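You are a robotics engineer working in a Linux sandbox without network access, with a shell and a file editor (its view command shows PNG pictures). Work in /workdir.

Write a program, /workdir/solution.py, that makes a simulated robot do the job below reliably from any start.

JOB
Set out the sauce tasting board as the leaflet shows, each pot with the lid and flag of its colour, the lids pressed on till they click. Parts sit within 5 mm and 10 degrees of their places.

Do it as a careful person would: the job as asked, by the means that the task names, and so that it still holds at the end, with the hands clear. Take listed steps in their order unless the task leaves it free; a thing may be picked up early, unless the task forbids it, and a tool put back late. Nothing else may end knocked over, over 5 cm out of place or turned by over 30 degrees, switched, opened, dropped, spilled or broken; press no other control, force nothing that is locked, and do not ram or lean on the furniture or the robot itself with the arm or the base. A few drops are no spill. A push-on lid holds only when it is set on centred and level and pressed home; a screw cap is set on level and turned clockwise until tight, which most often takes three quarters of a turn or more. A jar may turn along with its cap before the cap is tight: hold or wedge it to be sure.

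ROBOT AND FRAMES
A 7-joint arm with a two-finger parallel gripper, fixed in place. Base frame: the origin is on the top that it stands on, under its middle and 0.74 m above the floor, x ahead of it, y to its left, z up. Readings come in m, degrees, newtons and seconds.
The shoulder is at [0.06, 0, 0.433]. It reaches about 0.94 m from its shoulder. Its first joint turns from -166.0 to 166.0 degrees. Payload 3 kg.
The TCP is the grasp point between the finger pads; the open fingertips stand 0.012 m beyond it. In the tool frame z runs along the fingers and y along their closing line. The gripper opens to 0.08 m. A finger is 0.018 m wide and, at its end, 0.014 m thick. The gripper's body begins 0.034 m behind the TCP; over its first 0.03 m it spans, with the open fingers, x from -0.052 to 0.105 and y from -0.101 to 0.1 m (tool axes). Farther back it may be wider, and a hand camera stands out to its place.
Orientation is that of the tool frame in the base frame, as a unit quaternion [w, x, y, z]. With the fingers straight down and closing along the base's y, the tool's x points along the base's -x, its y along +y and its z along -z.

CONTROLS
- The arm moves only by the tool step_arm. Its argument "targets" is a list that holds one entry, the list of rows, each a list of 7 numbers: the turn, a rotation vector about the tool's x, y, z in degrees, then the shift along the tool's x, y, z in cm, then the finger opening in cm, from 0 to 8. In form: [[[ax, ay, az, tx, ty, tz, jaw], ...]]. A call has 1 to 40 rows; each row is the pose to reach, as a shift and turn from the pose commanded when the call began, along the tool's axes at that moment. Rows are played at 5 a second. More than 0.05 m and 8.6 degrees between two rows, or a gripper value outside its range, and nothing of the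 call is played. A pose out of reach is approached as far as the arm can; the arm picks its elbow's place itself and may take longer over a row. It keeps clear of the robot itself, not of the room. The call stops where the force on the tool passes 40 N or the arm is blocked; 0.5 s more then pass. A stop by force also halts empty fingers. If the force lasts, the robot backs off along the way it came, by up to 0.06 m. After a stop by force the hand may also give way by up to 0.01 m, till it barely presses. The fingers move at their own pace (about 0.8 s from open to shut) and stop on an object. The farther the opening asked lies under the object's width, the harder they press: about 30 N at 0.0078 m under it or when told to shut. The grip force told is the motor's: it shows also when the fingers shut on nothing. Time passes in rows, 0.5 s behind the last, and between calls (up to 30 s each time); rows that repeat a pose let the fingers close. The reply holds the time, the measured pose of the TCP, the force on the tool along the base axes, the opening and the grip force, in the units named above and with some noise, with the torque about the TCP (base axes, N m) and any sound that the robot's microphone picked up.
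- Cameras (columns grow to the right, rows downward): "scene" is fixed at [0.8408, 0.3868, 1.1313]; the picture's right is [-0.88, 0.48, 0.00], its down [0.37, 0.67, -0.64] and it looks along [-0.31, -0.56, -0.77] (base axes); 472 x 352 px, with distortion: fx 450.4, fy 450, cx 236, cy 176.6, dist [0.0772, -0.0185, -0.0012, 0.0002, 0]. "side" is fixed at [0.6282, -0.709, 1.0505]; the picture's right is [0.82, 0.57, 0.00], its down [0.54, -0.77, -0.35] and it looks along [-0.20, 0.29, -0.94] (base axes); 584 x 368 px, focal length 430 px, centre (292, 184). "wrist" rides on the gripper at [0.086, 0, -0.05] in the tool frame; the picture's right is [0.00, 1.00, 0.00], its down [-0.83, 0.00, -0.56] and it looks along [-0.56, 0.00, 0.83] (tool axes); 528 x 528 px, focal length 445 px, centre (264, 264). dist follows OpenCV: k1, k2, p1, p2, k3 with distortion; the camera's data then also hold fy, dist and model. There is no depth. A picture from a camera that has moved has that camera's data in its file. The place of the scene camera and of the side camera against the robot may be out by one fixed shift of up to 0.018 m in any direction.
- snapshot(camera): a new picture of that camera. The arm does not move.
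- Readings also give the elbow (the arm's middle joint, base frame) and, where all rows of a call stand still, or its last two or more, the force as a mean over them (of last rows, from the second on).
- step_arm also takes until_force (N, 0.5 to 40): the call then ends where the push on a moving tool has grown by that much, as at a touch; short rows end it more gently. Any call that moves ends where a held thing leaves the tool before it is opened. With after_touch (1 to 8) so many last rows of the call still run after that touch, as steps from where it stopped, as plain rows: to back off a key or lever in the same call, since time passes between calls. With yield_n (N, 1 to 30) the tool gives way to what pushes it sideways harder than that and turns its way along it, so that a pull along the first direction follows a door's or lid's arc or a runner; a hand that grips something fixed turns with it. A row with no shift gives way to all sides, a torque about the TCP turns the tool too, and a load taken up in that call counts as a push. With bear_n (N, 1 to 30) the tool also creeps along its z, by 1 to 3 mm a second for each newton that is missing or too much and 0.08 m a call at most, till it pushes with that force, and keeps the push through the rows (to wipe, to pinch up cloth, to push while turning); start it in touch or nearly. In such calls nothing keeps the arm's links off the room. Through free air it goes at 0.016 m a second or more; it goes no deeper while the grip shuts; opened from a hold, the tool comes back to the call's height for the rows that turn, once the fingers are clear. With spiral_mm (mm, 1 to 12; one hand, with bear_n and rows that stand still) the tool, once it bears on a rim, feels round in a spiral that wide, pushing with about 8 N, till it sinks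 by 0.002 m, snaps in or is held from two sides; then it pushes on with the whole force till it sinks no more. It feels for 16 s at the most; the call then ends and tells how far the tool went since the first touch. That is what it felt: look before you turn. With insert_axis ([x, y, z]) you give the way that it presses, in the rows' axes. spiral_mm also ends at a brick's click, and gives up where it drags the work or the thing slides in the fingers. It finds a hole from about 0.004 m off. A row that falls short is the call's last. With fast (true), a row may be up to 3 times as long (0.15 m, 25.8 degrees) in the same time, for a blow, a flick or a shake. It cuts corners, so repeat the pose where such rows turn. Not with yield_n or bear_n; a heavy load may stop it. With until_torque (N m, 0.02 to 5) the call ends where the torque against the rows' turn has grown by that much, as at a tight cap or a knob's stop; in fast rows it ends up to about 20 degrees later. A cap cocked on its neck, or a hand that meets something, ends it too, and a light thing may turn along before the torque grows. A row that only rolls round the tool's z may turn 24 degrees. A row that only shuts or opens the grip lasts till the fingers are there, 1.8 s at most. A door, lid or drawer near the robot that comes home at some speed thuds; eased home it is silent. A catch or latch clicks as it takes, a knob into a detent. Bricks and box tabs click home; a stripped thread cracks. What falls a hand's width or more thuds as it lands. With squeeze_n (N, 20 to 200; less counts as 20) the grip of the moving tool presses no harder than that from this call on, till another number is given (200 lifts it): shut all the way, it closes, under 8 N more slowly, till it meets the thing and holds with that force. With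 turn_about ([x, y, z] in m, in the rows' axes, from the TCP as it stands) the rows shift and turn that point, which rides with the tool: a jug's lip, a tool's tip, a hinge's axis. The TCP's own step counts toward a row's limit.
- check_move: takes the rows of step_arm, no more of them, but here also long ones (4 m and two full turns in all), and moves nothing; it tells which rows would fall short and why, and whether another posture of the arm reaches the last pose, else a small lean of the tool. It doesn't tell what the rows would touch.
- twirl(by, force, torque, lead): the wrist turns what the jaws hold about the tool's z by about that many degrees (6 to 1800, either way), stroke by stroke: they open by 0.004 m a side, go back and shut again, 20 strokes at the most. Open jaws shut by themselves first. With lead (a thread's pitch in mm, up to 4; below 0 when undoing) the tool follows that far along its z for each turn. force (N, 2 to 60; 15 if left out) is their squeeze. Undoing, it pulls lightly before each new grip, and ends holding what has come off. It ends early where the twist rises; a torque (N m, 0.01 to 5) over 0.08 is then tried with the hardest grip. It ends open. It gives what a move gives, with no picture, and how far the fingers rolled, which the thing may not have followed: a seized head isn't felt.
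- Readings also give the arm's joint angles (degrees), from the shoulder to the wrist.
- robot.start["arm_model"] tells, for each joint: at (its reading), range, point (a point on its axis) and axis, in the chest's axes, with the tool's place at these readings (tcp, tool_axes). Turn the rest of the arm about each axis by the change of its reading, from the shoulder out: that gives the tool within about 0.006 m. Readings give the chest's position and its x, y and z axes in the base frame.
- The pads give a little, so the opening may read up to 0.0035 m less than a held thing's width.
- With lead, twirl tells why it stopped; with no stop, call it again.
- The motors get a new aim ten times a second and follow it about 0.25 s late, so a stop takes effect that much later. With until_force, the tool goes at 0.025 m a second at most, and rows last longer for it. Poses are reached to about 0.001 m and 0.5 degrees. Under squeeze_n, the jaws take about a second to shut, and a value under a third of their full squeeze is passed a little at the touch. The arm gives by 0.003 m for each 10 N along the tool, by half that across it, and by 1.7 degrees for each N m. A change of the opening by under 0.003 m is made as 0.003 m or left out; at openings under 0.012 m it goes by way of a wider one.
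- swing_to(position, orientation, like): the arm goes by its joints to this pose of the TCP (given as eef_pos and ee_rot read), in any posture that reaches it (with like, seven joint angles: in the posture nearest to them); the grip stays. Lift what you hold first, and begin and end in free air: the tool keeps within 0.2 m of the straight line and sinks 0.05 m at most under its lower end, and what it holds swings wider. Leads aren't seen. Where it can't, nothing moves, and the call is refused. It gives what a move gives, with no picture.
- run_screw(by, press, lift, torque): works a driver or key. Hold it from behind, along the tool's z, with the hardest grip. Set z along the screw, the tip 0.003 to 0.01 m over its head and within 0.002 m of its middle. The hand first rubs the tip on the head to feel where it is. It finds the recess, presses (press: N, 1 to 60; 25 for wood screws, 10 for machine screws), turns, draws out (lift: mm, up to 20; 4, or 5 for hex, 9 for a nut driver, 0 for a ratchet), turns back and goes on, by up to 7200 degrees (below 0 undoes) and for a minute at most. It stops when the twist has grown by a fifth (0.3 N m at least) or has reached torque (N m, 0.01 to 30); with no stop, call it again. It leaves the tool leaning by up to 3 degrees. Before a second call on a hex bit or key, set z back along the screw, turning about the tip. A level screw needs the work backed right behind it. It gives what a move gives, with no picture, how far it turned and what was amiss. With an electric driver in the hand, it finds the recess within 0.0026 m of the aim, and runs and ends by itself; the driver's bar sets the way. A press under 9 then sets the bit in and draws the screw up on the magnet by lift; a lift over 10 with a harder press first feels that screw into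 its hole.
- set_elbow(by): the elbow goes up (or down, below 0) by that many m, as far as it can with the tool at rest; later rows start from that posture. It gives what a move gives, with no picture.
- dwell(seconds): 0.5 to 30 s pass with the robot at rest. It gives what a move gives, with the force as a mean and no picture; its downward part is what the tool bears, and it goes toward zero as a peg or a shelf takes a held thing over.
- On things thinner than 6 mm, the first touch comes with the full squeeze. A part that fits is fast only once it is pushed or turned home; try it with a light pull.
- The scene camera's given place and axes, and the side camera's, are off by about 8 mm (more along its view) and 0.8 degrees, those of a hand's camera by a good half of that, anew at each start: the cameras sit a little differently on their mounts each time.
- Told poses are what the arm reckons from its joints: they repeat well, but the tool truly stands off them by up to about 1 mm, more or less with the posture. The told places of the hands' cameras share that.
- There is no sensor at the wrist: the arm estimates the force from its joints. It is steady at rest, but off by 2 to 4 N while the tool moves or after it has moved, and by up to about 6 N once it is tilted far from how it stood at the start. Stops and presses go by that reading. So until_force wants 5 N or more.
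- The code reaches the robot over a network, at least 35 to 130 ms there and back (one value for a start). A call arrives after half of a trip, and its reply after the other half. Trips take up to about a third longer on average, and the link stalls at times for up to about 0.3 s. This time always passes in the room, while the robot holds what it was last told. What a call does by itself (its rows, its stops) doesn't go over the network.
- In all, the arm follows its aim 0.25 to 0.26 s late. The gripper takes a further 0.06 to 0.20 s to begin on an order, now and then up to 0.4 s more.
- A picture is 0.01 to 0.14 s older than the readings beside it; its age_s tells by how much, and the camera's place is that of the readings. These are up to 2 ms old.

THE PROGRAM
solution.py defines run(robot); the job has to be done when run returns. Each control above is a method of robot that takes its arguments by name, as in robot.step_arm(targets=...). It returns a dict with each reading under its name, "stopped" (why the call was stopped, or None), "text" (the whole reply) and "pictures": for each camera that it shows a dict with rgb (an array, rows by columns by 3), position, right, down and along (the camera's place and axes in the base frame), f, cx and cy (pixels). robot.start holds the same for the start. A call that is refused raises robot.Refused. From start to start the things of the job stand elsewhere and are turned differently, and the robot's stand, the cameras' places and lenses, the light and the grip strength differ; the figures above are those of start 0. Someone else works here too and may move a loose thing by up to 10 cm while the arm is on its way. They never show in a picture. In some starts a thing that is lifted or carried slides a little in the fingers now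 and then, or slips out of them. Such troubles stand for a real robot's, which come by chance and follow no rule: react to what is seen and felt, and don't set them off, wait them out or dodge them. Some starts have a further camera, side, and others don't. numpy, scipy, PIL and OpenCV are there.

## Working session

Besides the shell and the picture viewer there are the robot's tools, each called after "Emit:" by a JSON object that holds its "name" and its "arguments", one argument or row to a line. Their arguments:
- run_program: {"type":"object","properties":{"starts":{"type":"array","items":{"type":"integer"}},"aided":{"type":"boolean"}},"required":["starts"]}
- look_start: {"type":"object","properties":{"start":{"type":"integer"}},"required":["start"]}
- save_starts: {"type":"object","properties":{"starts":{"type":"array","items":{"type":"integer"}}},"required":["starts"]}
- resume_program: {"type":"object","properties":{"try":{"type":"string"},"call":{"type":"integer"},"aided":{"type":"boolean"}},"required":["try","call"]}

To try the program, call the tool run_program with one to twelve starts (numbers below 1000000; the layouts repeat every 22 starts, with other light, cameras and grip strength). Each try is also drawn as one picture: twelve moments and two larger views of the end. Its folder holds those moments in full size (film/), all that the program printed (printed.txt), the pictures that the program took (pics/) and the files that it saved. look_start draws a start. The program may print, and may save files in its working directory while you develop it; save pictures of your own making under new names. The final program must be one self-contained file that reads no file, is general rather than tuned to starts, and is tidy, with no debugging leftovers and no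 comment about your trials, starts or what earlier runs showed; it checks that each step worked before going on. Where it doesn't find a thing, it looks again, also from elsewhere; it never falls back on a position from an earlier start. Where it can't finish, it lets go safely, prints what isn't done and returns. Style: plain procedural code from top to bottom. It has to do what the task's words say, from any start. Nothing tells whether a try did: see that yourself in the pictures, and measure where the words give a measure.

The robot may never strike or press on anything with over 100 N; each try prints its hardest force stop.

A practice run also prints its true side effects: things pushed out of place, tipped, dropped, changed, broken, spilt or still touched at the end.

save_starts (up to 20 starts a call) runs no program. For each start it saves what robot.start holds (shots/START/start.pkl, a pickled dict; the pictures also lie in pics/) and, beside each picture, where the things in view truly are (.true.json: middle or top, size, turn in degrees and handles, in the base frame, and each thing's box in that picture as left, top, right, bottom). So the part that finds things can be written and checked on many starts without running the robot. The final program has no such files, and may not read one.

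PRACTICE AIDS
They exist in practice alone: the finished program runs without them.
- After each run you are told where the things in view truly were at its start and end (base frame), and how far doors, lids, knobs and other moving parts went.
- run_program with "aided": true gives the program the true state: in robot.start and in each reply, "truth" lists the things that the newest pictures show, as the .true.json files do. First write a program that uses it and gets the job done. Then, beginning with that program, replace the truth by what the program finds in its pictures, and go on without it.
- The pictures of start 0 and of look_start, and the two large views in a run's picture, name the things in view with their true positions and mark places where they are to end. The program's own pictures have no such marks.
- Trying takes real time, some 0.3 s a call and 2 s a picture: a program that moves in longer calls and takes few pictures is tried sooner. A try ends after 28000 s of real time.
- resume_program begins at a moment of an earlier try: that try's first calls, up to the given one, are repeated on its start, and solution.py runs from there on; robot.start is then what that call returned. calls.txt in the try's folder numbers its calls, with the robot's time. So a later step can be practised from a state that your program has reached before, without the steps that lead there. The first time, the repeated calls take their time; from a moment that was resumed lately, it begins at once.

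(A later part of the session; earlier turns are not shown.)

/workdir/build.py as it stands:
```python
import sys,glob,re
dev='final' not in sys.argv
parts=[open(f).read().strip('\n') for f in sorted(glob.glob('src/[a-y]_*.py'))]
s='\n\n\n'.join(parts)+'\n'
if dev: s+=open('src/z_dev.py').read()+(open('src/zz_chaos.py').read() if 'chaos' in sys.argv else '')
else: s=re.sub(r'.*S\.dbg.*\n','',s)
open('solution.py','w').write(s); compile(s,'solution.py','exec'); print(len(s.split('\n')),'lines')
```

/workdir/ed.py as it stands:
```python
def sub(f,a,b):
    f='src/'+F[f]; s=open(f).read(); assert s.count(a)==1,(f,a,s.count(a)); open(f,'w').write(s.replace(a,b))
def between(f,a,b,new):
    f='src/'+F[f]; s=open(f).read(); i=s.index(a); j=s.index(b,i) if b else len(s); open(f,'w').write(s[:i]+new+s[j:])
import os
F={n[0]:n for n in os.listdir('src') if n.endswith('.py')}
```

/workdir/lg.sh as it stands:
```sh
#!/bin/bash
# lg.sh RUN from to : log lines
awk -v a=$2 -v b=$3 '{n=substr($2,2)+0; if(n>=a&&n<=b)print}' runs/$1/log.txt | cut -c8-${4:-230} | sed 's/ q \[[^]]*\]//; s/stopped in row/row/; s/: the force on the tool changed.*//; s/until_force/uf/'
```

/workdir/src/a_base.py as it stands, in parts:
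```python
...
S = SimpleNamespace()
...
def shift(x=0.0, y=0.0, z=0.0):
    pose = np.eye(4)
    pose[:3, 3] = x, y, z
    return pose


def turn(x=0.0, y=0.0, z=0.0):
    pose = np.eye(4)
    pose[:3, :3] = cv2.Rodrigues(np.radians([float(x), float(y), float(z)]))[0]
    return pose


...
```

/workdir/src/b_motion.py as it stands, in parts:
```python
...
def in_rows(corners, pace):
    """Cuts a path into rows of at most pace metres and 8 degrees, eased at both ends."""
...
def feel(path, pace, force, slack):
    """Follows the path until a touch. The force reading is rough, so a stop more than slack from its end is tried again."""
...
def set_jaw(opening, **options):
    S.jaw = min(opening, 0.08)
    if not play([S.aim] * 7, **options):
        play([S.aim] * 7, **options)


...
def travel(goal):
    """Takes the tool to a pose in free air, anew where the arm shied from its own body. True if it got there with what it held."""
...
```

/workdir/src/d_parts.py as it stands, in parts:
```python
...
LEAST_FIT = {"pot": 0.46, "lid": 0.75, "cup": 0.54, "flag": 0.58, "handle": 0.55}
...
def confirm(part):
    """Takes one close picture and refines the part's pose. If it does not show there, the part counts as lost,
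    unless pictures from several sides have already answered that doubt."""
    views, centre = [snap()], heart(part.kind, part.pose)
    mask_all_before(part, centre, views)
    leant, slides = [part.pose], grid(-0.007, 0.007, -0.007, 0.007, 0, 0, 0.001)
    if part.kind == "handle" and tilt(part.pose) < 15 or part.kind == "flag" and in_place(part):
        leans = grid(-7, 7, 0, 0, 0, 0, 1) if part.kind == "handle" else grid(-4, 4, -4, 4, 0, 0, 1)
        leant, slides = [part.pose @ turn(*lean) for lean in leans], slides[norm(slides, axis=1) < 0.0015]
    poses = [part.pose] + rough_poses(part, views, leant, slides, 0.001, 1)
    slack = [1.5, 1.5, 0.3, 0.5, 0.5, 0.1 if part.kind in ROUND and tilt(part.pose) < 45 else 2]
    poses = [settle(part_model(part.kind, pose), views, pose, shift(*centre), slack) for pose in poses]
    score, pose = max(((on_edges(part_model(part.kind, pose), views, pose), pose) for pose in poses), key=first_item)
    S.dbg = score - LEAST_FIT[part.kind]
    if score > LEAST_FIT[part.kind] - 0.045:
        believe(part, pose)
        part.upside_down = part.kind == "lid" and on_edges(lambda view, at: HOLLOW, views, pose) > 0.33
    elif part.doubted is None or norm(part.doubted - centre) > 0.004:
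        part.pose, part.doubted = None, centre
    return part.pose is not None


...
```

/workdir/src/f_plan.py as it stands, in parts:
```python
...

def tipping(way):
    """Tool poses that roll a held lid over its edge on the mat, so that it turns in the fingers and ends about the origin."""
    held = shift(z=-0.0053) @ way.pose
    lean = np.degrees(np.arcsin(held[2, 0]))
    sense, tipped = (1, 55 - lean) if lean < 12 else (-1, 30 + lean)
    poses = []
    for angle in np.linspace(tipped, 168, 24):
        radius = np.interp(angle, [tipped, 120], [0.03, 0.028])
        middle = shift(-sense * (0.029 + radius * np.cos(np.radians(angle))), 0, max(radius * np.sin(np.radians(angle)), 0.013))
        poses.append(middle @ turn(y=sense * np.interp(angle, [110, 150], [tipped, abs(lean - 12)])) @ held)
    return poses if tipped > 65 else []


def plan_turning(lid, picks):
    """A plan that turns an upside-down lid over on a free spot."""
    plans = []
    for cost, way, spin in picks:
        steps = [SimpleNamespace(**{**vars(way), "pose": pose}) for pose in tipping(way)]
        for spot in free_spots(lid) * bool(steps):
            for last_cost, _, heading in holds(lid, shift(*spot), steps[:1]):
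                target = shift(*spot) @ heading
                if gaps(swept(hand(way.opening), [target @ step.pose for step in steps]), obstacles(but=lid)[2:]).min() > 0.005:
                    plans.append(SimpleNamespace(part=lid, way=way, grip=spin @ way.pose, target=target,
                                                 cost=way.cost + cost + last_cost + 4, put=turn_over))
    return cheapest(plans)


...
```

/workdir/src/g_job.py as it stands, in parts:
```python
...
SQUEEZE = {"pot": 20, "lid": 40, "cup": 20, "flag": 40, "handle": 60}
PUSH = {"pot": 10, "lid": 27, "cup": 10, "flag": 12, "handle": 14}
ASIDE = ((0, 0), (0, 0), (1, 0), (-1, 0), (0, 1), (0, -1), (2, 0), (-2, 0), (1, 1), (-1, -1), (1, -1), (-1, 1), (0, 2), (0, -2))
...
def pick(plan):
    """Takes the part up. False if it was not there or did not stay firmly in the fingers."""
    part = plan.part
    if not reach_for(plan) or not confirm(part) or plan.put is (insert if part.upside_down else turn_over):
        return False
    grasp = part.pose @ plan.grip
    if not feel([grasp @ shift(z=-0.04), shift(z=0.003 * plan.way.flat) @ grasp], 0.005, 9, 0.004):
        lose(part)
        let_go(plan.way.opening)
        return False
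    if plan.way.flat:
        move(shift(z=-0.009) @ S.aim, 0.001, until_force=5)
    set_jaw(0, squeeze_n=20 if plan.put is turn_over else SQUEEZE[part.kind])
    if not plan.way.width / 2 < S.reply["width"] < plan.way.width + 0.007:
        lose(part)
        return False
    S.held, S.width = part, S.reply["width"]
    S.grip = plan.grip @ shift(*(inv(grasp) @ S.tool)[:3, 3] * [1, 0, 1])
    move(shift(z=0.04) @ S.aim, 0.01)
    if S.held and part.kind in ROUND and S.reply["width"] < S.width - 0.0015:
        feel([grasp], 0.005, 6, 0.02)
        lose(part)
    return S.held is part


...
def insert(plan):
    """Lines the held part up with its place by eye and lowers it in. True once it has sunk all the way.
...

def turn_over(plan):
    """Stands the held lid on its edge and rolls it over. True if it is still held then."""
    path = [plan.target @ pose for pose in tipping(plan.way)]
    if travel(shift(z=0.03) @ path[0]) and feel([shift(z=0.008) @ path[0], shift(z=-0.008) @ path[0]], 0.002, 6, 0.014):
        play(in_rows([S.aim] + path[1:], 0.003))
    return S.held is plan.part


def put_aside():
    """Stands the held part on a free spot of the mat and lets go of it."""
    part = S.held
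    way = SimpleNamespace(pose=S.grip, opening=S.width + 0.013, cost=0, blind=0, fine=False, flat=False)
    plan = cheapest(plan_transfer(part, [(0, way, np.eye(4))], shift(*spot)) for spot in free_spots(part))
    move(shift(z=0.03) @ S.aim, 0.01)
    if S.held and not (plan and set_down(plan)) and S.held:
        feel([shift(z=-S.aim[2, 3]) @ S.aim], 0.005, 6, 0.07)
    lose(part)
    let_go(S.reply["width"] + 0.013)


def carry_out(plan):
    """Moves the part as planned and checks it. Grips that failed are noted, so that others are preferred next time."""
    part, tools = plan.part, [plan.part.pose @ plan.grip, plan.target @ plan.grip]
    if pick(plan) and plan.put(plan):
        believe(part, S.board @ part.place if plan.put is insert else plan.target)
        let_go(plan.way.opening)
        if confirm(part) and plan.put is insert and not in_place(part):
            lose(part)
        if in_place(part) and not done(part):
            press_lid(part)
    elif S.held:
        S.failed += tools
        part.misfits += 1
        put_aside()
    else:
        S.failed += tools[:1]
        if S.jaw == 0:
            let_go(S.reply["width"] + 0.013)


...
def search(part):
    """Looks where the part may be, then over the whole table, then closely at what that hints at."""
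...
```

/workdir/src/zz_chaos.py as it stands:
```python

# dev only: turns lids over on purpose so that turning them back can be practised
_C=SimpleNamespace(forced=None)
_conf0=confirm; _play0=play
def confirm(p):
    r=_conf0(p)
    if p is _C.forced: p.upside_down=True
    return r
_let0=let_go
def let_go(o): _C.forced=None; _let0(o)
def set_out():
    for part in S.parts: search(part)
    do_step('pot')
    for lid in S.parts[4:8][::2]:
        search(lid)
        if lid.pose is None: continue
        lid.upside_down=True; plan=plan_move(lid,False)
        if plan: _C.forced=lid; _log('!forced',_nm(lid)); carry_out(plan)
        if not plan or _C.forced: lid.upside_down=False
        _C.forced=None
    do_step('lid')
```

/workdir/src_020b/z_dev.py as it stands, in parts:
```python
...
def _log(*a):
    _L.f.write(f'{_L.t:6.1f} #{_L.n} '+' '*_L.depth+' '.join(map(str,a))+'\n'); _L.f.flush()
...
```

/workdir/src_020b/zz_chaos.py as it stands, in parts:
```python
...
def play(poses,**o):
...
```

```bash
cd /workdir; for s in 2 15 17 18; do echo == $s; grep -E 'PLAN.*lid|confirm.*lid|forced|!lose|fit.*lid [0-9]+ 0|insert.*lid|left the' runs/022_start$s/log.txt | grep -v -E 'orange|green' | sed -E 's/^ *[0-9.]+ //; s/moved \[[^]]*\]//; s/ +/ /g; s/\. step.*STOP/STOP/' | cut -c1-130 | head -24; done
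```

```text
== 2
#33 . fit yellow_lid 19 0.21 at [356 -122 15] tilt 1 err [0.8 0.6 -0.7] ttilt 0
#33 . fit red_lid 19 0.20 at [356 -32 15] tilt 1 err [0.8 0.7 -1.4] ttilt 0
#99 !forced yellow_lid
#99 == PLAN yellow_lid PARKFLIP cost 6.6 lean 12,12 
#103 confirm yellow_lid 0.14 at [355 -123 16] tilt 0 err [0.0 -0.1 0.0] ttilt 0 
#114 !confirm yellow_lid -0.41 LOST was at [381 -130 16] tilt 0 err [-19.4 -9.7 0.0] ttilt 180 UPSIDE
#114 !forced red_lid
#114 == PLAN red_lid PARKFLIP cost 6.5 lean 12,12 
#118 confirm red_lid 0.14 at [355 -33 16] tilt 0 err [-0.2 0.1 0.0] ttilt 0 
#129 !confirm red_lid -0.39 LOST was at [381 -100 16] tilt 0 err [-7.4 -12.7 -8.0] ttilt 162 UPSIDE
#139 . fit red_lid 19 0.17 at [388 -86 24] tilt 18 err [-0.3 0.9 0.2] ttilt 162
#139 . fit yellow_lid 149 0.08 at [408 -120 17] tilt 1 err [0.4 -0.1 1.2] ttilt 180
#173 == PLAN red_lid PARKFLIP cost 6.1 lean 8,24 
#177 confirm red_lid 0.09 at [387 -86 25] tilt 18 err [-0.8 0.8 0.5] ttilt 162 UPSIDE
#187 !confirm red_lid -0.61 LOST was at [441 -20 16] tilt 0 err [47.6 13.3 0.0] ttilt 180 UPSIDE
#196 . fit yellow_lid 1 0.20 at [409 -122 17] tilt 0 err [0.7 0.5 0.8] ttilt 180
#196 . fit red_lid 19 0.20 at [393 -32 16] tilt 0 err [0.2 1.0 0.1] ttilt 180
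#196 == PLAN red_lid PARKFLIP cost 6.5 lean 12,12 
#200 confirm red_lid 0.13 at [392 -32 16] tilt 0 err [-0.7 0.9 0.0] ttilt 180 UPSIDE
#210 confirm red_lid -0.75 at [441 -20 16] tilt 0 err [33.6 10.3 0.0] ttilt 180 UPSIDE
#210 == PLAN red_lid PARKFLIP cost 6.4 lean 12,12 
#214 confirm red_lid -0.68 at [441 -20 16] tilt 0 err [33.6 10.3 0.0] ttilt 180 UPSIDE
#216 !lose red_lid
#227 . fit yellow_lid 1 0.20 at [409 -121 17] tilt 1 err [0.7 0.5 0.7] ttilt 180
== 15
#33 . fit yellow_lid 19 0.20 at [355 -123 16] tilt 1 err [-0.4 -0.3 -0.4] ttilt 0
#33 . fit red_lid 19 0.19 at [368 -9 15] tilt 1 err [-0.5 -0.3 -0.9] ttilt 0
#98 !forced yellow_lid
#98 == PLAN yellow_lid PARK cost 4.5 lean 12,12 
#103 confirm yellow_lid 0.14 at [354 -123 16] tilt 0 err [-0.8 0.4 0.0] ttilt 0 
#113 confirm yellow_lid 0.13 at [429 -570 16] tilt 0 err [0.4 -0.3 0.0] ttilt 0 
#113 !forced red_lid
#113 == PLAN red_lid PARKFLIP cost 6.5 lean 12,12 
#117 confirm red_lid 0.13 at [368 -8 16] tilt 0 err [-0.4 0.8 0.0] ttilt 0 
#127 !confirm red_lid -0.57 LOST was at [379 -20 16] tilt 0 err [-24.5 1.9 0.0] ttilt 180 UPSIDE
#136 . fit red_lid 19 0.19 at [404 -22 16] tilt 0 err [0.1 0.3 0.5] ttilt 180
#170 == PLAN yellow_lid final cost 0.0 lean 0,0 
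#174 confirm yellow_lid 0.13 at [429 -570 16] tilt 0 err [-0.1 -0.4 0.0] ttilt 0 
#184 insert yellow_lid pecks 1 click
#187 confirm yellow_lid 0.12 at [316 -469 62] tilt 0 err [0.1 -0.7 0.5] ttilt 0 inplace 
#187 == PLAN red_lid PARKFLIP cost 6.5 lean 12,12 
#192 confirm red_lid 0.13 at [404 -21 16] tilt 0 err [0.3 1.3 0.0] ttilt 180 UPSIDE
#202 !confirm red_lid -0.30 LOST was at [439 -50 16] tilt 0 err [11.5 3.9 0.0] ttilt 180 UPSIDE
#211 . fit red_lid 19 0.20 at [427 -54 16] tilt 1 err [-0.8 -0.2 0.4] ttilt 180
#211 == PLAN red_lid PARKFLIP cost 6.4 lean 12,12 
#215 confirm red_lid 0.13 at [428 -54 16] tilt 0 err [0.1 0.3 0.0] ttilt 180 UPSIDE
#225 confirm red_lid -0.71 at [439 -50 16] tilt 0 err [42.5 10.9 0.0] ttilt 180 UPSIDE
#225 == PLAN red_lid PARKFLIP cost 6.4 lean 12,12 
#229 confirm red_lid -0.77 at [439 -50 16] tilt 0 err [42.5 10.9 0.0] ttilt 180 UPSIDE
== 17
#31 . fit yellow_lid 19 0.21 at [386 -112 16] tilt 1 err [0.5 0.2 -0.3] ttilt 0
#31 . fit red_lid 19 0.16 at [411 31 13] tilt 15 err [0.3 0.2 0.1] ttilt 15
#97 !forced yellow_lid
#97 == PLAN yellow_lid PARKFLIP cost 8.0 lean 12,12 
#102 confirm yellow_lid 0.14 at [385 -112 16] tilt 0 err [-0.8 0.0 0.0] ttilt 0 
#112 !confirm yellow_lid -0.68 LOST was at [450 -100 16] tilt 0 err [-25.8 -8.8 0.0] ttilt 180 UPSIDE
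#112 !forced red_lid
#112 == PLAN red_lid PARKFLIP cost 6.1 lean 9,24 
#116 confirm red_lid 0.13 at [410 32 13] tilt 14 err [-0.5 1.2 -0.0] ttilt 15 
#126 !confirm red_lid -0.14 LOST was at [450 -100 16] tilt 0 err [4.2 6.2 -10.0] ttilt 157 UPSIDE
#136 . fit red_lid 19 0.17 at [446 -105 27] tilt 22 err [-0.3 0.6 1.2] ttilt 157
#136 . fit yellow_lid 149 0.18 at [476 -91 18] tilt 1 err [-0.2 0.4 2.0] ttilt 180
#173 == PLAN red_lid PARKFLIP cost 6.5 lean 2,24 
#177 confirm red_lid 0.10 at [445 -107 26] tilt 22 err [-1.1 -0.5 0.5] ttilt 158 UPSIDE
#187 !confirm red_lid -0.61 LOST was at [490 -180 16] tilt 0 err [-6.8 -15.8 0.0] ttilt 0 UPSIDE
#196 . fit yellow_lid 1 0.20 at [476 -91 18] tilt 0 err [0.2 0.1 1.7] ttilt 180
#196 . fit red_lid 19 0.20 at [497 -164 16] tilt 2 err [0.3 0.0 0.3] ttilt 0
#196 == PLAN yellow_lid PARKFLIP cost 6.4 lean 12,12 
#200 confirm yellow_lid 0.14 at [476 -90 16] tilt 0 err [-0.3 1.3 0.0] ttilt 180 UPSIDE
#210 !confirm yellow_lid -0.67 LOST was at [490 -50 16] tilt 0 err [-5.8 6.2 -76.0] ttilt 89 UPSIDE
#219 . fit yellow_lid 19 0.20 at [460 -58 18] tilt 0 err [0.4 -0.1 1.5] ttilt 180
#219 . fit red_lid 1 0.20 at [497 -164 16] tilt 3 err [-0.1 -0.4 0.3] ttilt 0
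#219 == PLAN red_lid PARKFLIP cost 6.4 lean 12,12 
#223 confirm red_lid 0.13 at [498 -164 16] tilt 0 err [1.0 -0.5 0.0] ttilt 0 
== 18
#34 . fit yellow_lid 19 0.19 at [320 556 16] tilt 0 err [-0.1 0.5 0.0] ttilt 0
#34 . fit red_lid 19 0.09 at [246 682 13] tilt 17 err [-0.1 0.3 0.2] ttilt 15
#101 !forced yellow_lid
#101 == PLAN yellow_lid PARKFLIP cost 6.3 lean 12,12 
#105 confirm yellow_lid 0.14 at [319 557 16] tilt 0 err [-0.6 0.9 0.0] ttilt 0 
#115 !confirm yellow_lid -0.61 LOST was at [390 -49 16] tilt 0 err [-25.7 -1.4 0.0] ttilt 180 UPSIDE
#115 !forced red_lid
#115 == PLAN red_lid PARKFLIP cost 7.0 lean 6,12 
#119 confirm red_lid 0.12 at [246 682 13] tilt 15 err [-0.2 -0.2 0.5] ttilt 15 
#129 !confirm red_lid -0.48 LOST was at [390 -49 16] tilt 0 err [3.3 0.6 -23.0] ttilt 93 UPSIDE
#138 . fit yellow_lid 19 0.07 at [421 -47 17] tilt 1 err [0.1 0.7 1.2] ttilt 180
#148 . fit yellow_lid 1 0.01 at [421 -47 17] tilt 2 err [0.1 0.6 1.3] ttilt 180
#177 . fit yellow_lid 1 0.07 at [421 -47 17] tilt 2 err [0.3 0.8 1.4] ttilt 180
#187 . fit yellow_lid 1 0.01 at [421 -47 17] tilt 1 err [0.2 0.8 1.1] ttilt 180
#253 . fit yellow_lid 1 0.06 at [421 -47 18] tilt 0 err [0.2 0.8 1.5] ttilt 180
#263 . fit yellow_lid 1 0.01 at [421 -47 17] tilt 1 err [0.0 0.8 1.2] ttilt 180
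#332 . fit yellow_lid 1 0.05 at [421 -47 17] tilt 1 err [0.2 0.6 1.4] ttilt 180
#342 . fit yellow_lid 19 0.00 at [422 -47 18] tilt 12 err [0.9 0.7 2.1] ttilt 180
#352 == PLAN yellow_lid PARKFLIP cost 6.2 lean 0,12 
#356 !confirm yellow_lid -0.38 LOST was at [422 -47 20] tilt 12 err [0.9 0.7 3.8] ttilt 180 UPSIDE
#365 . fit yellow_lid 19 0.08 at [421 -47 17] tilt 1 err [0.1 0.7 1.2] ttilt 180
#375 . fit yellow_lid 19 0.03 at [422 -48 16] tilt 10 err [0.8 0.5 0.2] ttilt 180
#404 . fit yellow_lid 1 0.06 at [421 -47 17] tilt 1 err [0.2 0.7 1.0] ttilt 180
#414 . fit yellow_lid 1 0.01 at [421 -47 17] tilt 2 err [0.3 0.8 0.9] ttilt 180
```

```bash
cd /workdir && ./lg.sh 022_start15 117 127 150; ./lg.sh 022_start15 192 202 150; ./lg.sh 022_start15 215 240 150 | grep -v fit; ./lg.sh 022_start17 200 210 150
```

```text
#117  confirm red_lid 0.13 at [368 -8 16] tilt 0 err [-0.4 0.8 0.0] ttilt 0 moved [0.0 1.1 0.0]  
#118  . step_ 15 {'uf': 9} [371.2 -8.9 24.2] F [2 1 1] w71.3  
#119  . step_ 7 {'squeeze_n': 20} [371.1 -8.9 24.1] F [2 1 0] w57.2  
#120  . step_ 7  [371.5 -9.3 64.1] F [2 1 -2] w57.2  
#122   . step_ 23  [348.6 -20.0 74.0] F [-0 2 0] w57.2  
#123  . step_ 22 {'uf': 6} [348.1 -19.7 44.9] F [2 1 2] w57.2 STOP row 18: the force on the tool ch
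#124  . step_ 15  [382.8 -19.3 37.8] F [-1 3 14] w57.2  
#125  . step_ 7  [383.0 -19.4 38.0] F [-0 0 1] w71.3  
#126  . step_ 7  [393.3 -20.4 92.4] F [-1 0 -0] w71.3  
#127  !confirm red_lid -0.57 LOST was at [379 -20 16] tilt 0 err [-24.5 1.9 0.0] ttilt 180  UPSIDE
#192  confirm red_lid 0.13 at [404 -21 16] tilt 0 err [0.3 1.3 0.0] ttilt 180 moved [0.2 1.0 -0.0]  UPSIDE
#193  . step_ 15 {'uf': 9} [403.7 -22.0 27.6] F [1 -0 1] w70.6  
#194  . step_ 7 {'squeeze_n': 20} [403.7 -22.1 27.7] F [1 -0 0] w55.4  
#195  . step_ 6  [403.4 -21.7 67.8] F [1 1 -1] w55.4  
#197   . step_ 19  [409.7 -58.6 73.9] F [-0 3 1] w55.4  
#198  . step_ 22 {'uf': 6} [409.7 -59.0 42.9] F [1 2 2] w55.4 STOP row 19: the force on the tool 
#199  . step_ 15  [439.1 -50.8 37.0] F [-8 -1 13] w55.4  
#200  . step_ 7  [439.3 -50.7 37.2] F [-0 2 1] w71.3  
#201  . step_ 7  [452.7 -46.6 92.4] F [0 2 -1] w71.3  
#202  !confirm red_lid -0.30 LOST was at [439 -50 16] tilt 0 err [11.5 3.9 0.0] ttilt 180  UPSIDE
#215  confirm red_lid 0.13 at [428 -54 16] tilt 0 err [0.1 0.3 0.0] ttilt 180 moved [0.9 0.5 0.0]  UPSIDE
#216  . step_ 15 {'uf': 9} [429.3 -54.9 26.6] F [0 -0 1] w70.9  
#217  . step_ 7 {'squeeze_n': 20} [429.3 -54.9 26.7] F [0 -0 1] w57.2  
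#218  . step_ 7  [429.0 -54.7 66.7] F [1 1 -0] w57.2  
#220   . step_ 15  [409.0 -58.8 73.9] F [1 1 -0] w57.2  
#221  . step_ 22 {'uf': 6} [409.6 -58.4 43.4] F [-0 2 2] w57.2 STOP row 18: the force on the to
#222  . step_ 15  [441.3 -52.1 38.1] F [-0 -5 12] w55.8  
#223  . step_ 7  [441.3 -52.0 38.2] F [-1 0 0] w70.6  
#224  . step_ 7  [452.2 -46.7 92.4] F [-0 1 -1] w70.6  
#225  confirm red_lid -0.71 at [439 -50 16] tilt 0 err [42.5 10.9 0.0] ttilt 180 moved [0.0 0.0 0.0]  UPSIDE
#225 == PLAN red_lid PARKFLIP cost 6.4 lean 12,12 
#227   . step_ 11  [432.7 -61.9 85.2] F [1 2 2] w70.6  
#229  confirm red_lid -0.77 at [439 -50 16] tilt 0 err [42.5 10.9 0.0] ttilt 180 moved [0.0 0.0 0.0]  UPSIDE
#230  . step_ 14 {'uf': 9} [437.5 -53.1 34.7] F [-0 1 2] w70.6 STOP row 13: the force on the 
#231  . step_ 4 {'uf': 9} [437.3 -53.3 34.2] F [0 1 5] w70.9 STOP row 3: the force on the too
#231  !lose red_lid
#232  . step_ 7  [437.4 -53.3 34.3] F [1 1 5] w70.6  
#233  . step_ 6  [430.7 -63.5 92.9] F [1 0 -2] w70.6  
#235  . step_ 26  [439.9 22.8 297.9] F [1 -1 -0] w79.6  
#238  . step_ 13  [408.1 -49.2 308.8] F [2 3 1] w79.6  
#200  confirm yellow_lid 0.14 at [476 -90 16] tilt 0 err [-0.3 1.3 0.0] ttilt 180 moved [-0.6 1.1 -0.0]  UPSIDE
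#201  . step_ 15 {'uf': 9} [475.0 -92.0 25.9] F [-0 1 3] w71.1  
#202  . step_ 7 {'squeeze_n': 20} [475.1 -92.1 26.2] F [-0 1 3] w56.4  
#203  . step_ 7  [475.5 -93.0 66.1] F [-1 3 2] w56.4  
#205   . step_ 14  [460.1 -57.4 73.7] F [0 3 0] w56.4  
#206  . step_ 22 {'uf': 6} [459.9 -57.2 43.3] F [-0 4 1] w56.1 STOP row 18: the force on the too
#207  . step_ 15  [493.5 -49.6 38.9] F [-0 -1 14] w55.8  
#208  . step_ 7  [493.5 -49.6 39.0] F [-1 0 2] w70.8  
#209  . step_ 6  [503.3 -46.0 92.5] F [0 1 2] w70.8  
#210  !confirm yellow_lid -0.67 LOST was at [490 -50 16] tilt 0 err [-5.8 6.2 -76.0] ttilt 89  UPSIDE
```

```bash
cd /workdir && grep -h -E 'fit \w+_lid .* ttilt (8[5-9]|9[0-5])' runs/022*/log.txt | awk '$7>-0.3' | sed -E 's/^ *[0-9.]+ //; s/ +/ /g' | awk 'NR%4==1' | head -20; grep -E 'see_board' runs/022_start15/log.txt | sed -E 's/^ *[0-9.]+ //; s/ +/ /g; s/see_board.*total//' | awk 'NR%2==0' | tr '\n' ';' | cut -c1-1500
```

```text
#275 . fit red_lid 149 0.02 at [433 -53 39] tilt 90 err [-0.9 -0.6 0.0] ttilt 90
#148 . fit red_lid 149 -0.05 at [388 -49 38] tilt 93 err [1.1 0.8 -1.2] ttilt 93
#187 . fit red_lid 149 -0.04 at [388 -49 37] tilt 93 err [1.2 0.9 -1.5] ttilt 93
#223 . fit red_lid 149 -0.19 at [263 329 46] tilt 142 err [-124.1 378.7 6.9] ttilt 94
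#263 . fit red_lid 149 -0.04 at [388 -49 38] tilt 93 err [1.1 0.8 -1.3] ttilt 94
#302 . fit red_lid 149 -0.19 at [262 328 46] tilt 144 err [-125.6 378.5 7.3] ttilt 94
#342 . fit red_lid 149 -0.05 at [388 -49 37] tilt 93 err [0.4 0.7 -1.5] ttilt 94
#365 . fit red_lid 149 -0.01 at [388 -50 38] tilt 93 err [0.2 0.4 -1.1] ttilt 94
#404 . fit red_lid 149 -0.20 at [261 328 45] tilt 16 err [-126.6 377.9 6.2] ttilt 94
#424 . fit red_lid 149 -0.18 at [263 329 46] tilt 36 err [-125.2 379.5 7.4] ttilt 94
#452 . fit red_lid 149 -0.04 at [388 -49 38] tilt 93 err [0.5 0.4 -1.2] ttilt 94
#492 . fit red_lid 149 -0.20 at [261 328 45] tilt 15 err [-127.0 377.0 5.5] ttilt 94
#307 . fit red_lid 149 0.06 at [428 2 38] tilt 90 err [0.7 0.4 -1.0] ttilt 90
#45  [0.5 -0.2 0.2][0.1 0.0 -0.1] 0.80;#61  [0.3 -0.0 0.3][0.1 0.0 0.0] 0.73;#77  [-0.1 -0.2 0.4][0.1 -0.0 -0.0] 0.74;#93  [0.0 -0.0 0.3][0.1 0.0 -0.0] 0.76;#146  [0.5 -0.2 -0.1][0.0 0.0 -0.0] 0.82;#163  [0.1 -0.2 0.5][0.0 0.0 -0.0] 0.73;#180  [0.1 -0.1 0.2][0.0 0.0 0.0] 0.73;#211  [4.4 2.6 -0.1][0.0 0.0 -0.5] 0.79;#275  [4.4 2.3 0.1][0.0 0.0 -0.5] 0.80;
```

```bash
cd /workdir && cat > e1.py <<'EOF'
exec(open('ed.py').read())
between('f','def tipping(way):','def plan_turning','''def tipping(way):
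    """Tool poses that turn a held lid over about the origin; none if this grip does not allow it.

    The lid's edge is pressed on the mat and drawn along until the lid stands. It stays so while the hand leans back,
    and then the hand's lean forward tips it well past upright.
    """
    held = shift(z=-0.0053) @ way.pose
    lean = np.degrees(np.arcsin(held[2, 0]))
    steps = ((-0.024, 0.03, 55), (-0.022, 0.025, 55), (-0.008, 0.025, 55), (0.002, 0.024, 5), (0, 0.04, 5), (-0.01, 0.04, 48))
    return [shift(x, 0, z) @ turn(y=angle - lean) @ held for x, z, angle in steps if lean < -10]


''')
between('g','def turn_over(plan):','def put_aside','''def turn_over(plan):
    """Stands the held lid on its edge and lowers it on to its other side. True if it is still held then."""
    path = [plan.target @ pose for pose in tipping(plan.way)]
    if (travel(shift(z=0.03) @ path[0]) and feel([shift(z=0.008) @ path[0], path[0]], 0.002, 6, 0.006)
            and play(in_rows([S.aim] + path[1:], 0.002))):
        feel([shift(z=-0.02) @ S.aim], 0.002, 5, 0.02)
    return S.held is plan.part


''')
sub('g','''    set_jaw(0, squeeze_n=20 if plan.put is turn_over else SQUEEZE[part.kind])
''','''    set_jaw(plan.way.width - PINCH if plan.put is turn_over else 0, squeeze_n=SQUEEZE[part.kind])
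''')
sub('g','''        if S.jaw == 0:
''','''        if S.jaw < plan.way.width:
''')
sub('g','''PUSH = {''','''PINCH = 0.003
PUSH = {''')
sub('d','''    elif part.doubted is None or norm(part.doubted - centre) > 0.004:''','''    elif score < LEAST_FIT[part.kind] / 2 or part.doubted is None or norm(part.doubted - centre) > 0.004:''')
sub('d','''If it does not show there, the part counts as lost,
    unless pictures from several sides have already answered that doubt."""''','''If it does not show there, the part counts as lost,
    unless it shows faintly and pictures from several sides have already answered that doubt."""''')
EOF
python3 e1.py; cat >> src/zz_chaos.py <<'EOF'
_pick0=pick; _C.k=0
def pick(plan):
    global PINCH
    if plan.put is turn_over: PINCH=(.002,.0035,.005)[_C.k%3]; _C.k+=1; _log('!pinch',PINCH)
    return _pick0(plan)
EOF
python3 build.py chaos; cat > fl.sh <<'EOF'
for d in runs/$1*; do echo == $d; grep -E 'pinch|confirm.*lid|step_.*squeeze_n.: 40|left the|forced|insert.*lid' $d/log.txt | python3 -c "
import sys,re
o=[];p=None
for l in sys.stdin:
    n=re.search(r'#(\d+)',l)[1]
    if 'pinch' in l: p=[f'#{n} p'+l.split()[-1]]; o.append(p)
    elif 'left the' in l: (p or o[-1] if o else []).append('SLIP')
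    elif 'insert' in l: o.append([' '.join(l.split()[2:])])
    elif p is not None and 'confirm' in l:
        p.append(re.search(r'ttilt (\S+)',l+' ttilt ?')[1]+('!' if '!conf' in l else '')+(' e'+re.search(r'err (\[.*?\])',l+' err []')[1] if len(p)>2 else ''))
        if len(p)>3: p=None
    elif p is not None and 'squeeze' in l: p.append(re.search(r'w\d+\.\d',l)[0])
print('\n'.join(' '.join(x) for x in o))"; done
EOF
chmod +x fl.sh
```

```text
1664 lines
```

Emit:
{"name": "run_program", "arguments": {
  "starts": [6,15,17,19],
  "aided": true
}}

```text
start 6: the program ran to its end; ended at 476 s after 236 calls; force stops 0; side effects: none; picture: runs/023_start6/film.png
truly, at the start (base frame, m): maple sauce pot middle [0.508, -0.691, 0.026], turned -39.0 degrees; yellow flag middle [0.44, -0.326, 0.05], turned 90.0 degrees; ginger sauce pot middle [0.152, -0.672, 0.026], turned -3.0 degrees; orange flag middle [0.44, -0.462, 0.05], turned 90.0 degrees; chilli sauce pot middle [0.504, -0.509, 0.027], turned 64.0 degrees; red flag middle [0.44, -0.258, 0.05], turned 90.0 degrees; herb sauce pot middle [0.405, -0.586, 0.031], turned -100.0 degrees; green flag middle [0.44, -0.394, 0.05], turned 90.0 degrees; celery cup middle [0.197, -0.582, 0.055], turned -175.0 degrees; carrot cup middle [0.284, -0.735, 0.055], turned -69.0 degrees; board handle middle [0.238, -0.12, 0.046], turned 90.0 degrees; board handle middle [0.238, -0.04, 0.046], turned 90.0 degrees; yellow pot lid middle [0.349, -0.131, 0.016], turned 176.0 degrees; orange pot lid middle [0.504, -0.357, 0.013], turned -54.0 degrees; red pot lid middle [0.359, -0.046, 0.016], turned 178.0 degrees; green pot lid middle [0.477, -0.029, 0.016], turned -128.0 degrees
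truly, at the end (base frame, m): maple sauce pot middle [0.317, -0.467, 0.043], turned 79.0 degrees; yellow flag middle [0.44, -0.326, 0.05], turned 90.0 degrees; ginger sauce pot middle [0.317, -0.396, 0.043], turned -34.0 degrees; orange flag middle [0.44, -0.462, 0.05], turned 90.0 degrees; chilli sauce pot middle [0.317, -0.325, 0.043], turned 23.0 degrees; red flag middle [0.44, -0.258, 0.05], turned 90.0 degrees; herb sauce pot middle [0.317, -0.252, 0.043], turned -115.0 degrees; green flag middle [0.44, -0.394, 0.05], turned 90.0 degrees; celery cup middle [0.197, -0.582, 0.055], turned -175.0 degrees; carrot cup middle [0.284, -0.735, 0.055], turned -69.0 degrees; board handle middle [0.238, -0.12, 0.046], turned 90.0 degrees; board handle middle [0.238, -0.04, 0.046], turned 90.0 degrees; yellow pot lid middle [0.317, -0.467, 0.062], turned 85.0 degrees; orange pot lid middle [0.317, -0.396, 0.062], turned 110.0 degrees; red pot lid middle [0.317, -0.325, 0.062], turned -113.0 degrees; green pot lid middle [0.317, -0.252, 0.062], turned -135.0 degrees
Not done: yellow flag, orange flag, red flag, green flag, green cup, orange cup, black handle, black handle

start 15: the program ran to its end; ended at 447 s after 222 calls; force stops 0; side effects: none; picture: runs/023_start15/film.png
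truly, at the start (base frame, m): maple sauce pot middle [0.453, -0.725, 0.031], turned 48.0 degrees; yellow flag middle [0.44, -0.326, 0.05], turned 90.0 degrees; ginger sauce pot middle [0.33, -0.69, 0.031], turned 124.0 degrees; orange flag middle [0.44, -0.462, 0.05], turned 90.0 degrees; chilli sauce pot middle [0.468, -0.526, 0.031], turned 94.0 degrees; red flag middle [0.44, -0.258, 0.05], turned 90.0 degrees; herb sauce pot middle [0.387, -0.6, 0.031], turned -138.0 degrees; green flag middle [0.44, -0.394, 0.05], turned 90.0 degrees; celery cup middle [0.254, -0.616, 0.055], turned -92.0 degrees; carrot cup middle [0.23, -0.723, 0.055], turned -173.0 degrees; board handle middle [0.238, -0.12, 0.046], turned 90.0 degrees; board handle middle [0.238, -0.04, 0.046], turned 90.0 degrees; yellow pot lid middle [0.355, -0.123, 0.016], turned 90.0 degrees; orange pot lid middle [0.445, -0.123, 0.016], turned 90.0 degrees; red pot lid middle [0.368, -0.009, 0.016], turned 120.0 degrees; green pot lid middle [0.488, -0.036, 0.016], turned -20.0 degrees
truly, at the end (base frame, m): maple sauce pot middle [0.317, -0.468, 0.043], turned -81.0 degrees; yellow flag middle [0.44, -0.326, 0.05], turned 90.0 degrees; ginger sauce pot middle [0.317, -0.396, 0.043], turned -85.0 degrees; orange flag middle [0.44, -0.462, 0.05], turned 90.0 degrees; chilli sauce pot middle [0.317, -0.324, 0.043], turned 74.0 degrees; red flag middle [0.44, -0.258, 0.05], turned 90.0 degrees; herb sauce pot middle [0.317, -0.252, 0.043], turned -110.0 degrees; green flag middle [0.44, -0.394, 0.05], turned 90.0 degrees; celery cup middle [0.254, -0.616, 0.055], turned -92.0 degrees; carrot cup middle [0.23, -0.723, 0.055], turned -173.0 degrees; board handle middle [0.238, -0.12, 0.046],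 turned 90.0 degrees; board handle middle [0.238, -0.04, 0.046], turned 90.0 degrees; yellow pot lid middle [0.317, -0.468, 0.062], turned -66.0 degrees; orange pot lid middle [0.317, -0.396, 0.062], turned 22.0 degrees; red pot lid middle [0.317, -0.324, 0.062], turned 47.0 degrees; green pot lid middle [0.317, -0.252, 0.062], turned -27.0 degrees
Not done: yellow flag, orange flag, red flag, green flag, green cup, orange cup, black handle, black handle

start 17: the program ran to its end; ended at 519 s after 251 calls; force stops 0; side effects: fl pot2 on the floor; picture: runs/023_start17/film.png
truly, at the start (base frame, m): maple sauce pot middle [0.393, -0.685, 0.031], turned -87.0 degrees; yellow flag middle [0.49, -0.326, 0.05], turned 90.0 degrees; ginger sauce pot middle [0.451, -0.529, 0.031], turned 98.0 degrees; orange flag middle [0.49, -0.462, 0.05], turned 90.0 degrees; chilli sauce pot middle [0.558, -0.367, 0.026], turned -16.0 degrees; red flag middle [0.49, -0.258, 0.05], turned 90.0 degrees; herb sauce pot middle [0.279, -0.693, 0.031], turned -99.0 degrees; green flag middle [0.49, -0.394, 0.05], turned 90.0 degrees; celery cup middle [0.29, -0.597, 0.055], turned 90.0 degrees; carrot cup middle [0.525, -0.585, 0.055], turned 120.0 degrees; board handle middle [0.288, -0.12, 0.046], turned 90.0 degrees; board handle middle [0.288, -0.04, 0.046], turned 90.0 degrees; yellow pot lid middle [0.386, -0.112, 0.016], turned 177.0 degrees; orange pot lid middle [0.534, -0.177, 0.016], turned -56.0 degrees; red pot lid middle [0.411, 0.031, 0.013], turned 116.0 degrees; green pot lid middle [0.518, 0.012, 0.014], turned -156.0 degrees
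truly, at the end (base frame, m): maple sauce pot middle [0.367, -0.468, 0.043], turned -96.0 degrees; yellow flag middle [0.49, -0.326, 0.05], turned 90.0 degrees; ginger sauce pot middle [0.367, -0.396, 0.043], turned 47.0 degrees; orange flag middle [0.49, -0.462, 0.05], turned 90.0 degrees; chilli sauce pot middle [1.109, -0.955, -0.717], turned 173.0 degrees; red flag middle [0.49, -0.258, 0.05], turned 90.0 degrees; herb sauce pot middle [0.368, -0.252, 0.043], turned -37.0 degrees; green flag middle [0.49, -0.394, 0.05], turned 90.0 degrees; celery cup middle [0.29, -0.597, 0.055], turned 90.0 degrees; carrot cup middle [0.525, -0.585, 0.055], turned 120.0 degrees; board handle middle [0.288, -0.12, 0.046], turned 90.0 degrees; board handle middle [0.288, -0.04, 0.046], turned 90.0 degrees; yellow pot lid middle [0.367, -0.468, 0.062], turned 90.0 degrees; orange pot lid middle [0.367, -0.396, 0.062], turned -117.0 degrees; red pot lid middle [0.402, -0.018, 0.016], turned 131.0 degrees; green pot lid middle [0.368, -0.252, 0.062], turned 146.0 degrees
Not done: red pot, red lid, yellow flag, orange flag, red flag, green flag, green cup, orange cup, black handle, black handle

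start 19: the program ran to its end; ended at 663 s after 322 calls; force stops 0; side effects: none; picture: runs/023_start19/film.png
truly, at the start (base frame, m): maple sauce pot middle [0.482, -0.691, 0.031], turned 156.0 degrees; yellow flag middle [0.44, -0.326, 0.05], turned 90.0 degrees; ginger sauce pot middle [0.482, -0.46, 0.031], turned 0.0 degrees; orange flag middle [0.44, -0.462, 0.05], turned 90.0 degrees; chilli sauce pot middle [0.295, -0.574, 0.031], turned 8.0 degrees; red flag middle [0.44, -0.258, 0.05], turned 90.0 degrees; herb sauce pot middle [0.337, -0.649, 0.031], turned 6.0 degrees; green flag middle [0.44, -0.394, 0.05], turned 90.0 degrees; celery cup middle [0.178, -0.665, 0.055], turned -158.0 degrees; carrot cup middle [0.317, -0.738, 0.055], turned -42.0 degrees; board handle middle [0.238, -0.12, 0.046], turned 90.0 degrees; board handle middle [0.238, -0.04, 0.046], turned 90.0 degrees; yellow pot lid middle [0.355, -0.123, 0.016], turned 90.0 degrees; orange pot lid middle [0.483, -0.153, 0.016], turned -71.0 degrees; red pot lid middle [0.503, 0.033, 0.011], turned 106.0 degrees; green pot lid middle [0.453, -0.068, 0.016], turned 14.0 degrees
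truly, at the end (base frame, m): maple sauce pot middle [0.317, -0.468, 0.043], turned 152.0 degrees; yellow flag middle [0.44, -0.326, 0.05], turned 90.0 degrees; ginger sauce pot middle [0.317, -0.396, 0.043], turned -47.0 degrees; orange flag middle [0.44, -0.462, 0.05], turned 90.0 degrees; chilli sauce pot middle [0.317, -0.324, 0.043], turned 69.0 degrees; red flag middle [0.44, -0.258, 0.05], turned 90.0 degrees; herb sauce pot middle [0.317, -0.252, 0.043], turned 33.0 degrees; green flag middle [0.44, -0.394, 0.05], turned 90.0 degrees; celery cup middle [0.178, -0.665, 0.055], turned -158.0 degrees; carrot cup middle [0.317, -0.738, 0.055], turned -42.0 degrees; board handle middle [0.238, -0.12, 0.046], turned 90.0 degrees; board handle middle [0.238, -0.04, 0.046], turned 90.0 degrees; yellow pot lid middle [0.317, -0.468, 0.062], turned 29.0 degrees; orange pot lid middle [0.317, -0.396, 0.062], turned -143.0 degrees; red pot lid middle [0.317, -0.324, 0.062], turned 47.0 degrees; green pot lid middle [0.317, -0.252, 0.062], turned -53.0 degrees
Not done: yellow flag, orange flag, red flag, green flag, green cup, orange cup, black handle, black handle
```

```bash
cd /workdir && ./fl.sh 023
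```

```text
== runs/023_start15
#113 p0.002 0 w57.6 180 e[0.3 0.2 0.0]
insert orange_lid pecks 3 click
insert yellow_lid pecks 1 click
insert green_lid pecks 1 click
#185 p0.0035 180 w56.5 0 e[0.1 -0.6 0.0]
insert red_lid pecks 2 click
== runs/023_start17
#140 p0.002 0 w57.0 180 e[1.0 1.0 0.0]
#155 p0.0035 15 w57.3 180 e[1.2 0.7 0.0]
insert orange_lid pecks 3 click
insert green_lid pecks 1 click
#214 p0.005 180 w55.5 0 e[0.2 1.6 0.0]
insert yellow_lid pecks 2 click
== runs/023_start19
#98 p0.002 0 w56.9 180! e[-20.0 -0.8 0.0]
#115 p0.0035 10 w57.2 162! e[11.0 -0.8 -8.0]
insert orange_lid pecks 1 click
insert green_lid pecks 1 click
#174 p0.005 180!
#190 p0.002 180 w57.5 0 e[0.6 -0.0 0.0]
insert yellow_lid pecks 1 click
#223 p0.0035 180!
#238 p0.005 180 w55.9 SLIP
#261 p0.002 180 SLIP w55.8 180! e[22.0 9.2 0.0]
#287 p0.0035 180 w57.4 0 e[0.4 0.1 0.0]
insert red_lid pecks 1 click
== runs/023_start6
#97 p0.002 0 w57.1 180 e[-0.6 -0.6 0.0]
#113 p0.0035 0 w56.5 0! e[28.4 3.1 0.0]
insert green_lid pecks 3 click
insert orange_lid pecks 1 click
#180 p0.005 180 w56.9 0 e[0.1 -0.3 0.0]
insert yellow_lid pecks 1 click
#212 p0.002 0 0 w56.3 0 e[0.1 0.8 0.5]
insert red_lid pecks 1 click
```

```bash
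cd /workdir; sed -i 's/^PINCH = 0.003/PINCH = 0.0023/' src/g_job.py; python3 rep.py 023 | cut -c1-330; n=$(grep -m1 'PLAN red_pot' runs/023_start17/log.txt | sed -E 's/.*#([0-9]+).*/\1/'); ./lg.sh 023_start17 $n $((n+14)) 200 | grep -v fit
```

```text
6 | gP oP rP yP !forced:yL#97 park:yL#97 !pinch:#97 !forced:rL#113 park:rL#113 !pinch:#113 !confirm:rL#130 gL3 oL park:yL#180 !pinch:#180 yL park:rL#212 !pinch:#212 rL | 476.5 #236 END ['yellow_flag', 'orange_flag', 'red_flag', 'green_flag', 'green_cup', 'orange_cup', 'black_handle-', 'black_handle+'] real 462s pics 54 swings 1
15 | gP rP oP yP !forced:yL#98 park:yL#98 !forced:rL#113 park:rL#113 !pinch:#113 oL3 yL gL park:rL#185 !pinch:#185 rL2 | 446.9 #222 END ['yellow_flag', 'orange_flag', 'red_flag', 'green_flag', 'green_cup', 'orange_cup', 'black_handle-', 'black_handle+'] real 436s pics 52 swings 0
17 | yP gP oP [SLIP#89] !lose:rP#89 !travel:#89 !insert:rP#89 [heard: thud#90] lost3:rP#101 lost9:rP#129 lost3:rP#140 !forced:yL#140 park:yL#140 !pinch:#140 !forced:rL#155 park:rL#155 !pinch:#155 oL3 gL park:yL#214 !pinch:#214 yL2 | 518.8 #251 END ['red_pot', 'red_lid', 'yellow_flag', 'orange_flag', 'red_flag', 'green_flag', 'gr
19 | rP gP yP oP !forced:yL#98 park:yL#98 !pinch:#98 !confirm:yL#115 !forced:rL#115 park:rL#115 !pinch:#115 !confirm:rL#130 oL gL park:yL#174 !pinch:#174 !confirm:yL#179 park:yL#190 !pinch:#190 yL park:rL#223 !pinch:#223 !confirm:rL#228 park:rL#238 !pinch:#238 [SLIP#249] !lose:rL#249 park:rL#261 !pinch:#261 !confirm:rL#277 park:
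#79  confirm orange_pot 0.19 at [367 -395 44] tilt 0 err [0.9 0.6 0.8] ttilt 0 moved [-0.6 0.3 0.1] inplace 
#79 == PLAN red_pot final cost 0.5 lean 8,12 
#81   . step_ 21  [516.3 -378.2 141.1] F [0 0 1] w63.6  
#82   . step_ 9  [570.4 -363.0 99.4] F [0 1 1] w63.6  
#84  confirm red_pot 0.36 at [558 -367 26] tilt 19 err [0.1 -0.1 0.4] ttilt 19 moved [-0.5 -0.4 0.0]  
#85  . step_ 15 {'uf': 9} [562.0 -366.1 40.0] F [-1 0 2] w63.6  
#86  . step_ 7 {'squeeze_n': 20} [562.2 -366.3 40.1] F [-0 1 3] w50.7  
#87  . step_ 7  [562.0 -366.5 79.8] F [0 -1 0] w50.7  
#89    . step_ 23  [554.7 -365.9 147.0] F [1 1 1] w40.8 !STOP row 4: the held thing left the tool; the commanded pose is now the measured one 
#89    !lose red_pot
#89   !travel failed
#89  !insert red_pot pecks -1 
#90  . step_ 7  [554.6 -366.4 146.8] F [0 2 1] w54.0  ['heard: thud, thud']
#91  . step_ 7  [562.4 -362.9 206.3] F [-0 1 2] w54.0  
#93  . step_ 23  [579.8 -326.1 299.1] F [0 1 2] w79.8  
```

```bash
cd /workdir && cat > t57.py <<'EOF'
import re,glob,numpy as np
for f in sorted(glob.glob('runs/*/log.txt')):
    L=open(f).read().split('\n'); B=None; part=None; last=None
    for i,l in enumerate(L):
        m=re.search(r'calibrate True.*board \[(.*?)\]\[(.*?)\]',l)
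        if m: b=np.array(m[1].split(),float); a=np.radians(float(m[2].split()[2])); R=np.array([[np.cos(a),np.sin(a)],[-np.sin(a),np.cos(a)]]); B=lambda p:np.r_[R@(np.array(p.split(),float)[:2]-b[:2]),float(p.split()[2])].round().astype(int)
        m=re.search(r'PLAN (\S+)',l)
        if m: part=m[1]
        m=re.search(r' confirm \S+ \S+ at \[(.*?)\] tilt (\d+)',l)
        if m: src=m[1],m[2]
        m=re.search(r'step_.*?\[([-\d. ]+)\] F',l)
        if m: last=m[1]
        ch='!chaos' in l
        if B and part and ('pot' in part or 'cup' in part) and (ch or 'left the tool' in l and not any('!chaos' in x for x in L[i-3:i])):
            land=next((re.search(r'at \[(.*?)\] tilt (\d+)',x) for x in L[i:] if re.search(r'fit '+part+r' \d+ 0\.',x)),None)
            print(f.split('/')[1].replace('start',''),'chaos' if ch else 'slip ',part[:1]+part[-4:],'from',B(src[0])[:2],src[1],'at',B(last),'->',(B(land[1])[:2],land[2],int(np.linalg.norm((B(land[1])-B(last))[:2]))) if land else 'GONE')
EOF
python3 t57.py | sed 's/array//g'
```

```text
013_2 slip  o_pot from [  45 -327] 0 at [  45 -327   85] -> (([  45, -326]), '1', 1)
013_2 slip  g_cup from [ -34 -238] 0 at [ -35 -202  202] -> GONE
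013_5 slip  r_pot from [215  87] 0 at [214  87  85] -> (([249,  88]), '84', 35)
014_21 slip  y_pot from [ 108 -326] 0 at [  56 -150  126] -> (([  80, -222]), '81', 75)
014_21 slip  r_pot from [254  -4] 83 at [274  -4  66] -> (([48, 36]), '146', 229)
018_10 slip  y_pot from [ 181 -306] 0 at [ 154 -268  113] -> (([ 191, -295]), '4', 45)
018_20 slip  g_pot from [ -53 -217] 0 at [ 43  99 100] -> (([43, 36]), '5', 63)
018_20 slip  o_cup from [-154 -322] 86 at [-119 -298  129] -> (([-123, -306]), '83', 8)
019_2 slip  y_pot from [ 175 -362] 0 at [ 175 -361   83] -> (([ 180, -361]), '1', 5)
019_5 slip  o_cup from [ -15 -348] 0 at [ -14 -348  109] -> (([  -5, -340]), '0', 12)
020_44 chaos g_pot from [  70 -237] 0 at [  70 -237   83] -> (([  70, -237]), '3', 0)
020_44 chaos g_cup from [164 213] 86 at [172 200 101] -> (([165, 212]), '83', 13)
020_47 slip  g_pot from [  65 -217] 0 at [  65 -217   83] -> (([  70, -218]), '3', 5)
020_47 chaos o_cup from [ -78 -300] 0 at [ -78 -300  182] -> (([ -78, -300]), '0', 0)
020_48 chaos g_pot from [233  62] 19 at [131  79 146] -> (([108, 112]), '1', 40)
020_48 chaos o_cup from [-155 -362] 86 at [-169 -363   69] -> (([-151, -388]), '85', 30)
020_50 chaos g_pot from [ 130 -226] 0 at [ 42 108  98] -> (([ 42, 108]), '2', 0)
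020_50 slip  r_pot from [ 229 -150] 23 at [ 230 -144  142] -> GONE
020_51 chaos r_pot from [ -29 -248] 0 at [ -18 -226  130] -> (([ -18, -226]), '2', 0)
020_52 chaos g_pot from [ 110 -256] 0 at [ 110 -256   84] -> (([  98, -250]), '1', 13)
020_52 slip  g_cup from [ 182 -278] 0 at [ 180 -279  109] -> (([ 192, -284]), '0', 13)
020_52 slip  o_cup from [   6 -432] 84 at [ 108 -272  190] -> (([ 184, -268]), '84', 76)
020_55 chaos g_cup from [  -2 -249] 0 at [-50 -73 144] -> (([-48, -72]), '1', 2)
020_57 chaos o_pot from [  81 -379] 0 at [  72 -157  162] -> (([  70, -156]), '2', 2)
020_59 slip  g_pot from [ 113 -240] 0 at [ 112 -241   84] -> (([ 114, -233]), '1', 8)
020_59 chaos o_pot from [  55 -330] 0 at [  56 -330   84] -> (([  55, -330]), '2', 1)
020_61 chaos o_cup from [ 200 -226] 0 at [ 200 -226  111] -> (([ 199, -226]), '0', 1)
020_62 slip  y_pot from [ 185 -293] 0 at [ 185 -293   80] -> (([ 185, -292]), '0', 1)
020_62 slip  y_pot from [ 185 -292] 0 at [ 185 -293   81] -> (([ 189, -294]), '1', 4)
020_63 chaos g_pot from [  62 -288] 0 at [  62 -288   85] -> (([  62, -289]), '2', 1)
020_63 chaos o_cup from [  42 -378] 0 at [  42 -378  112] -> (([  42, -425]), '87', 47)
021_103 slip  g_pot from [ 111 -240] 0 at [ 113 -188  101] -> (([ 110, -248]), '4', 60)
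021_106 slip  g_cup from [ -10 -268] 0 at [ 118 -156  128] -> (([ 140, -185]), '86', 36)
023_17 slip  r_pot from [233  -7] 19 at [230  -6 147] -> GONE
```

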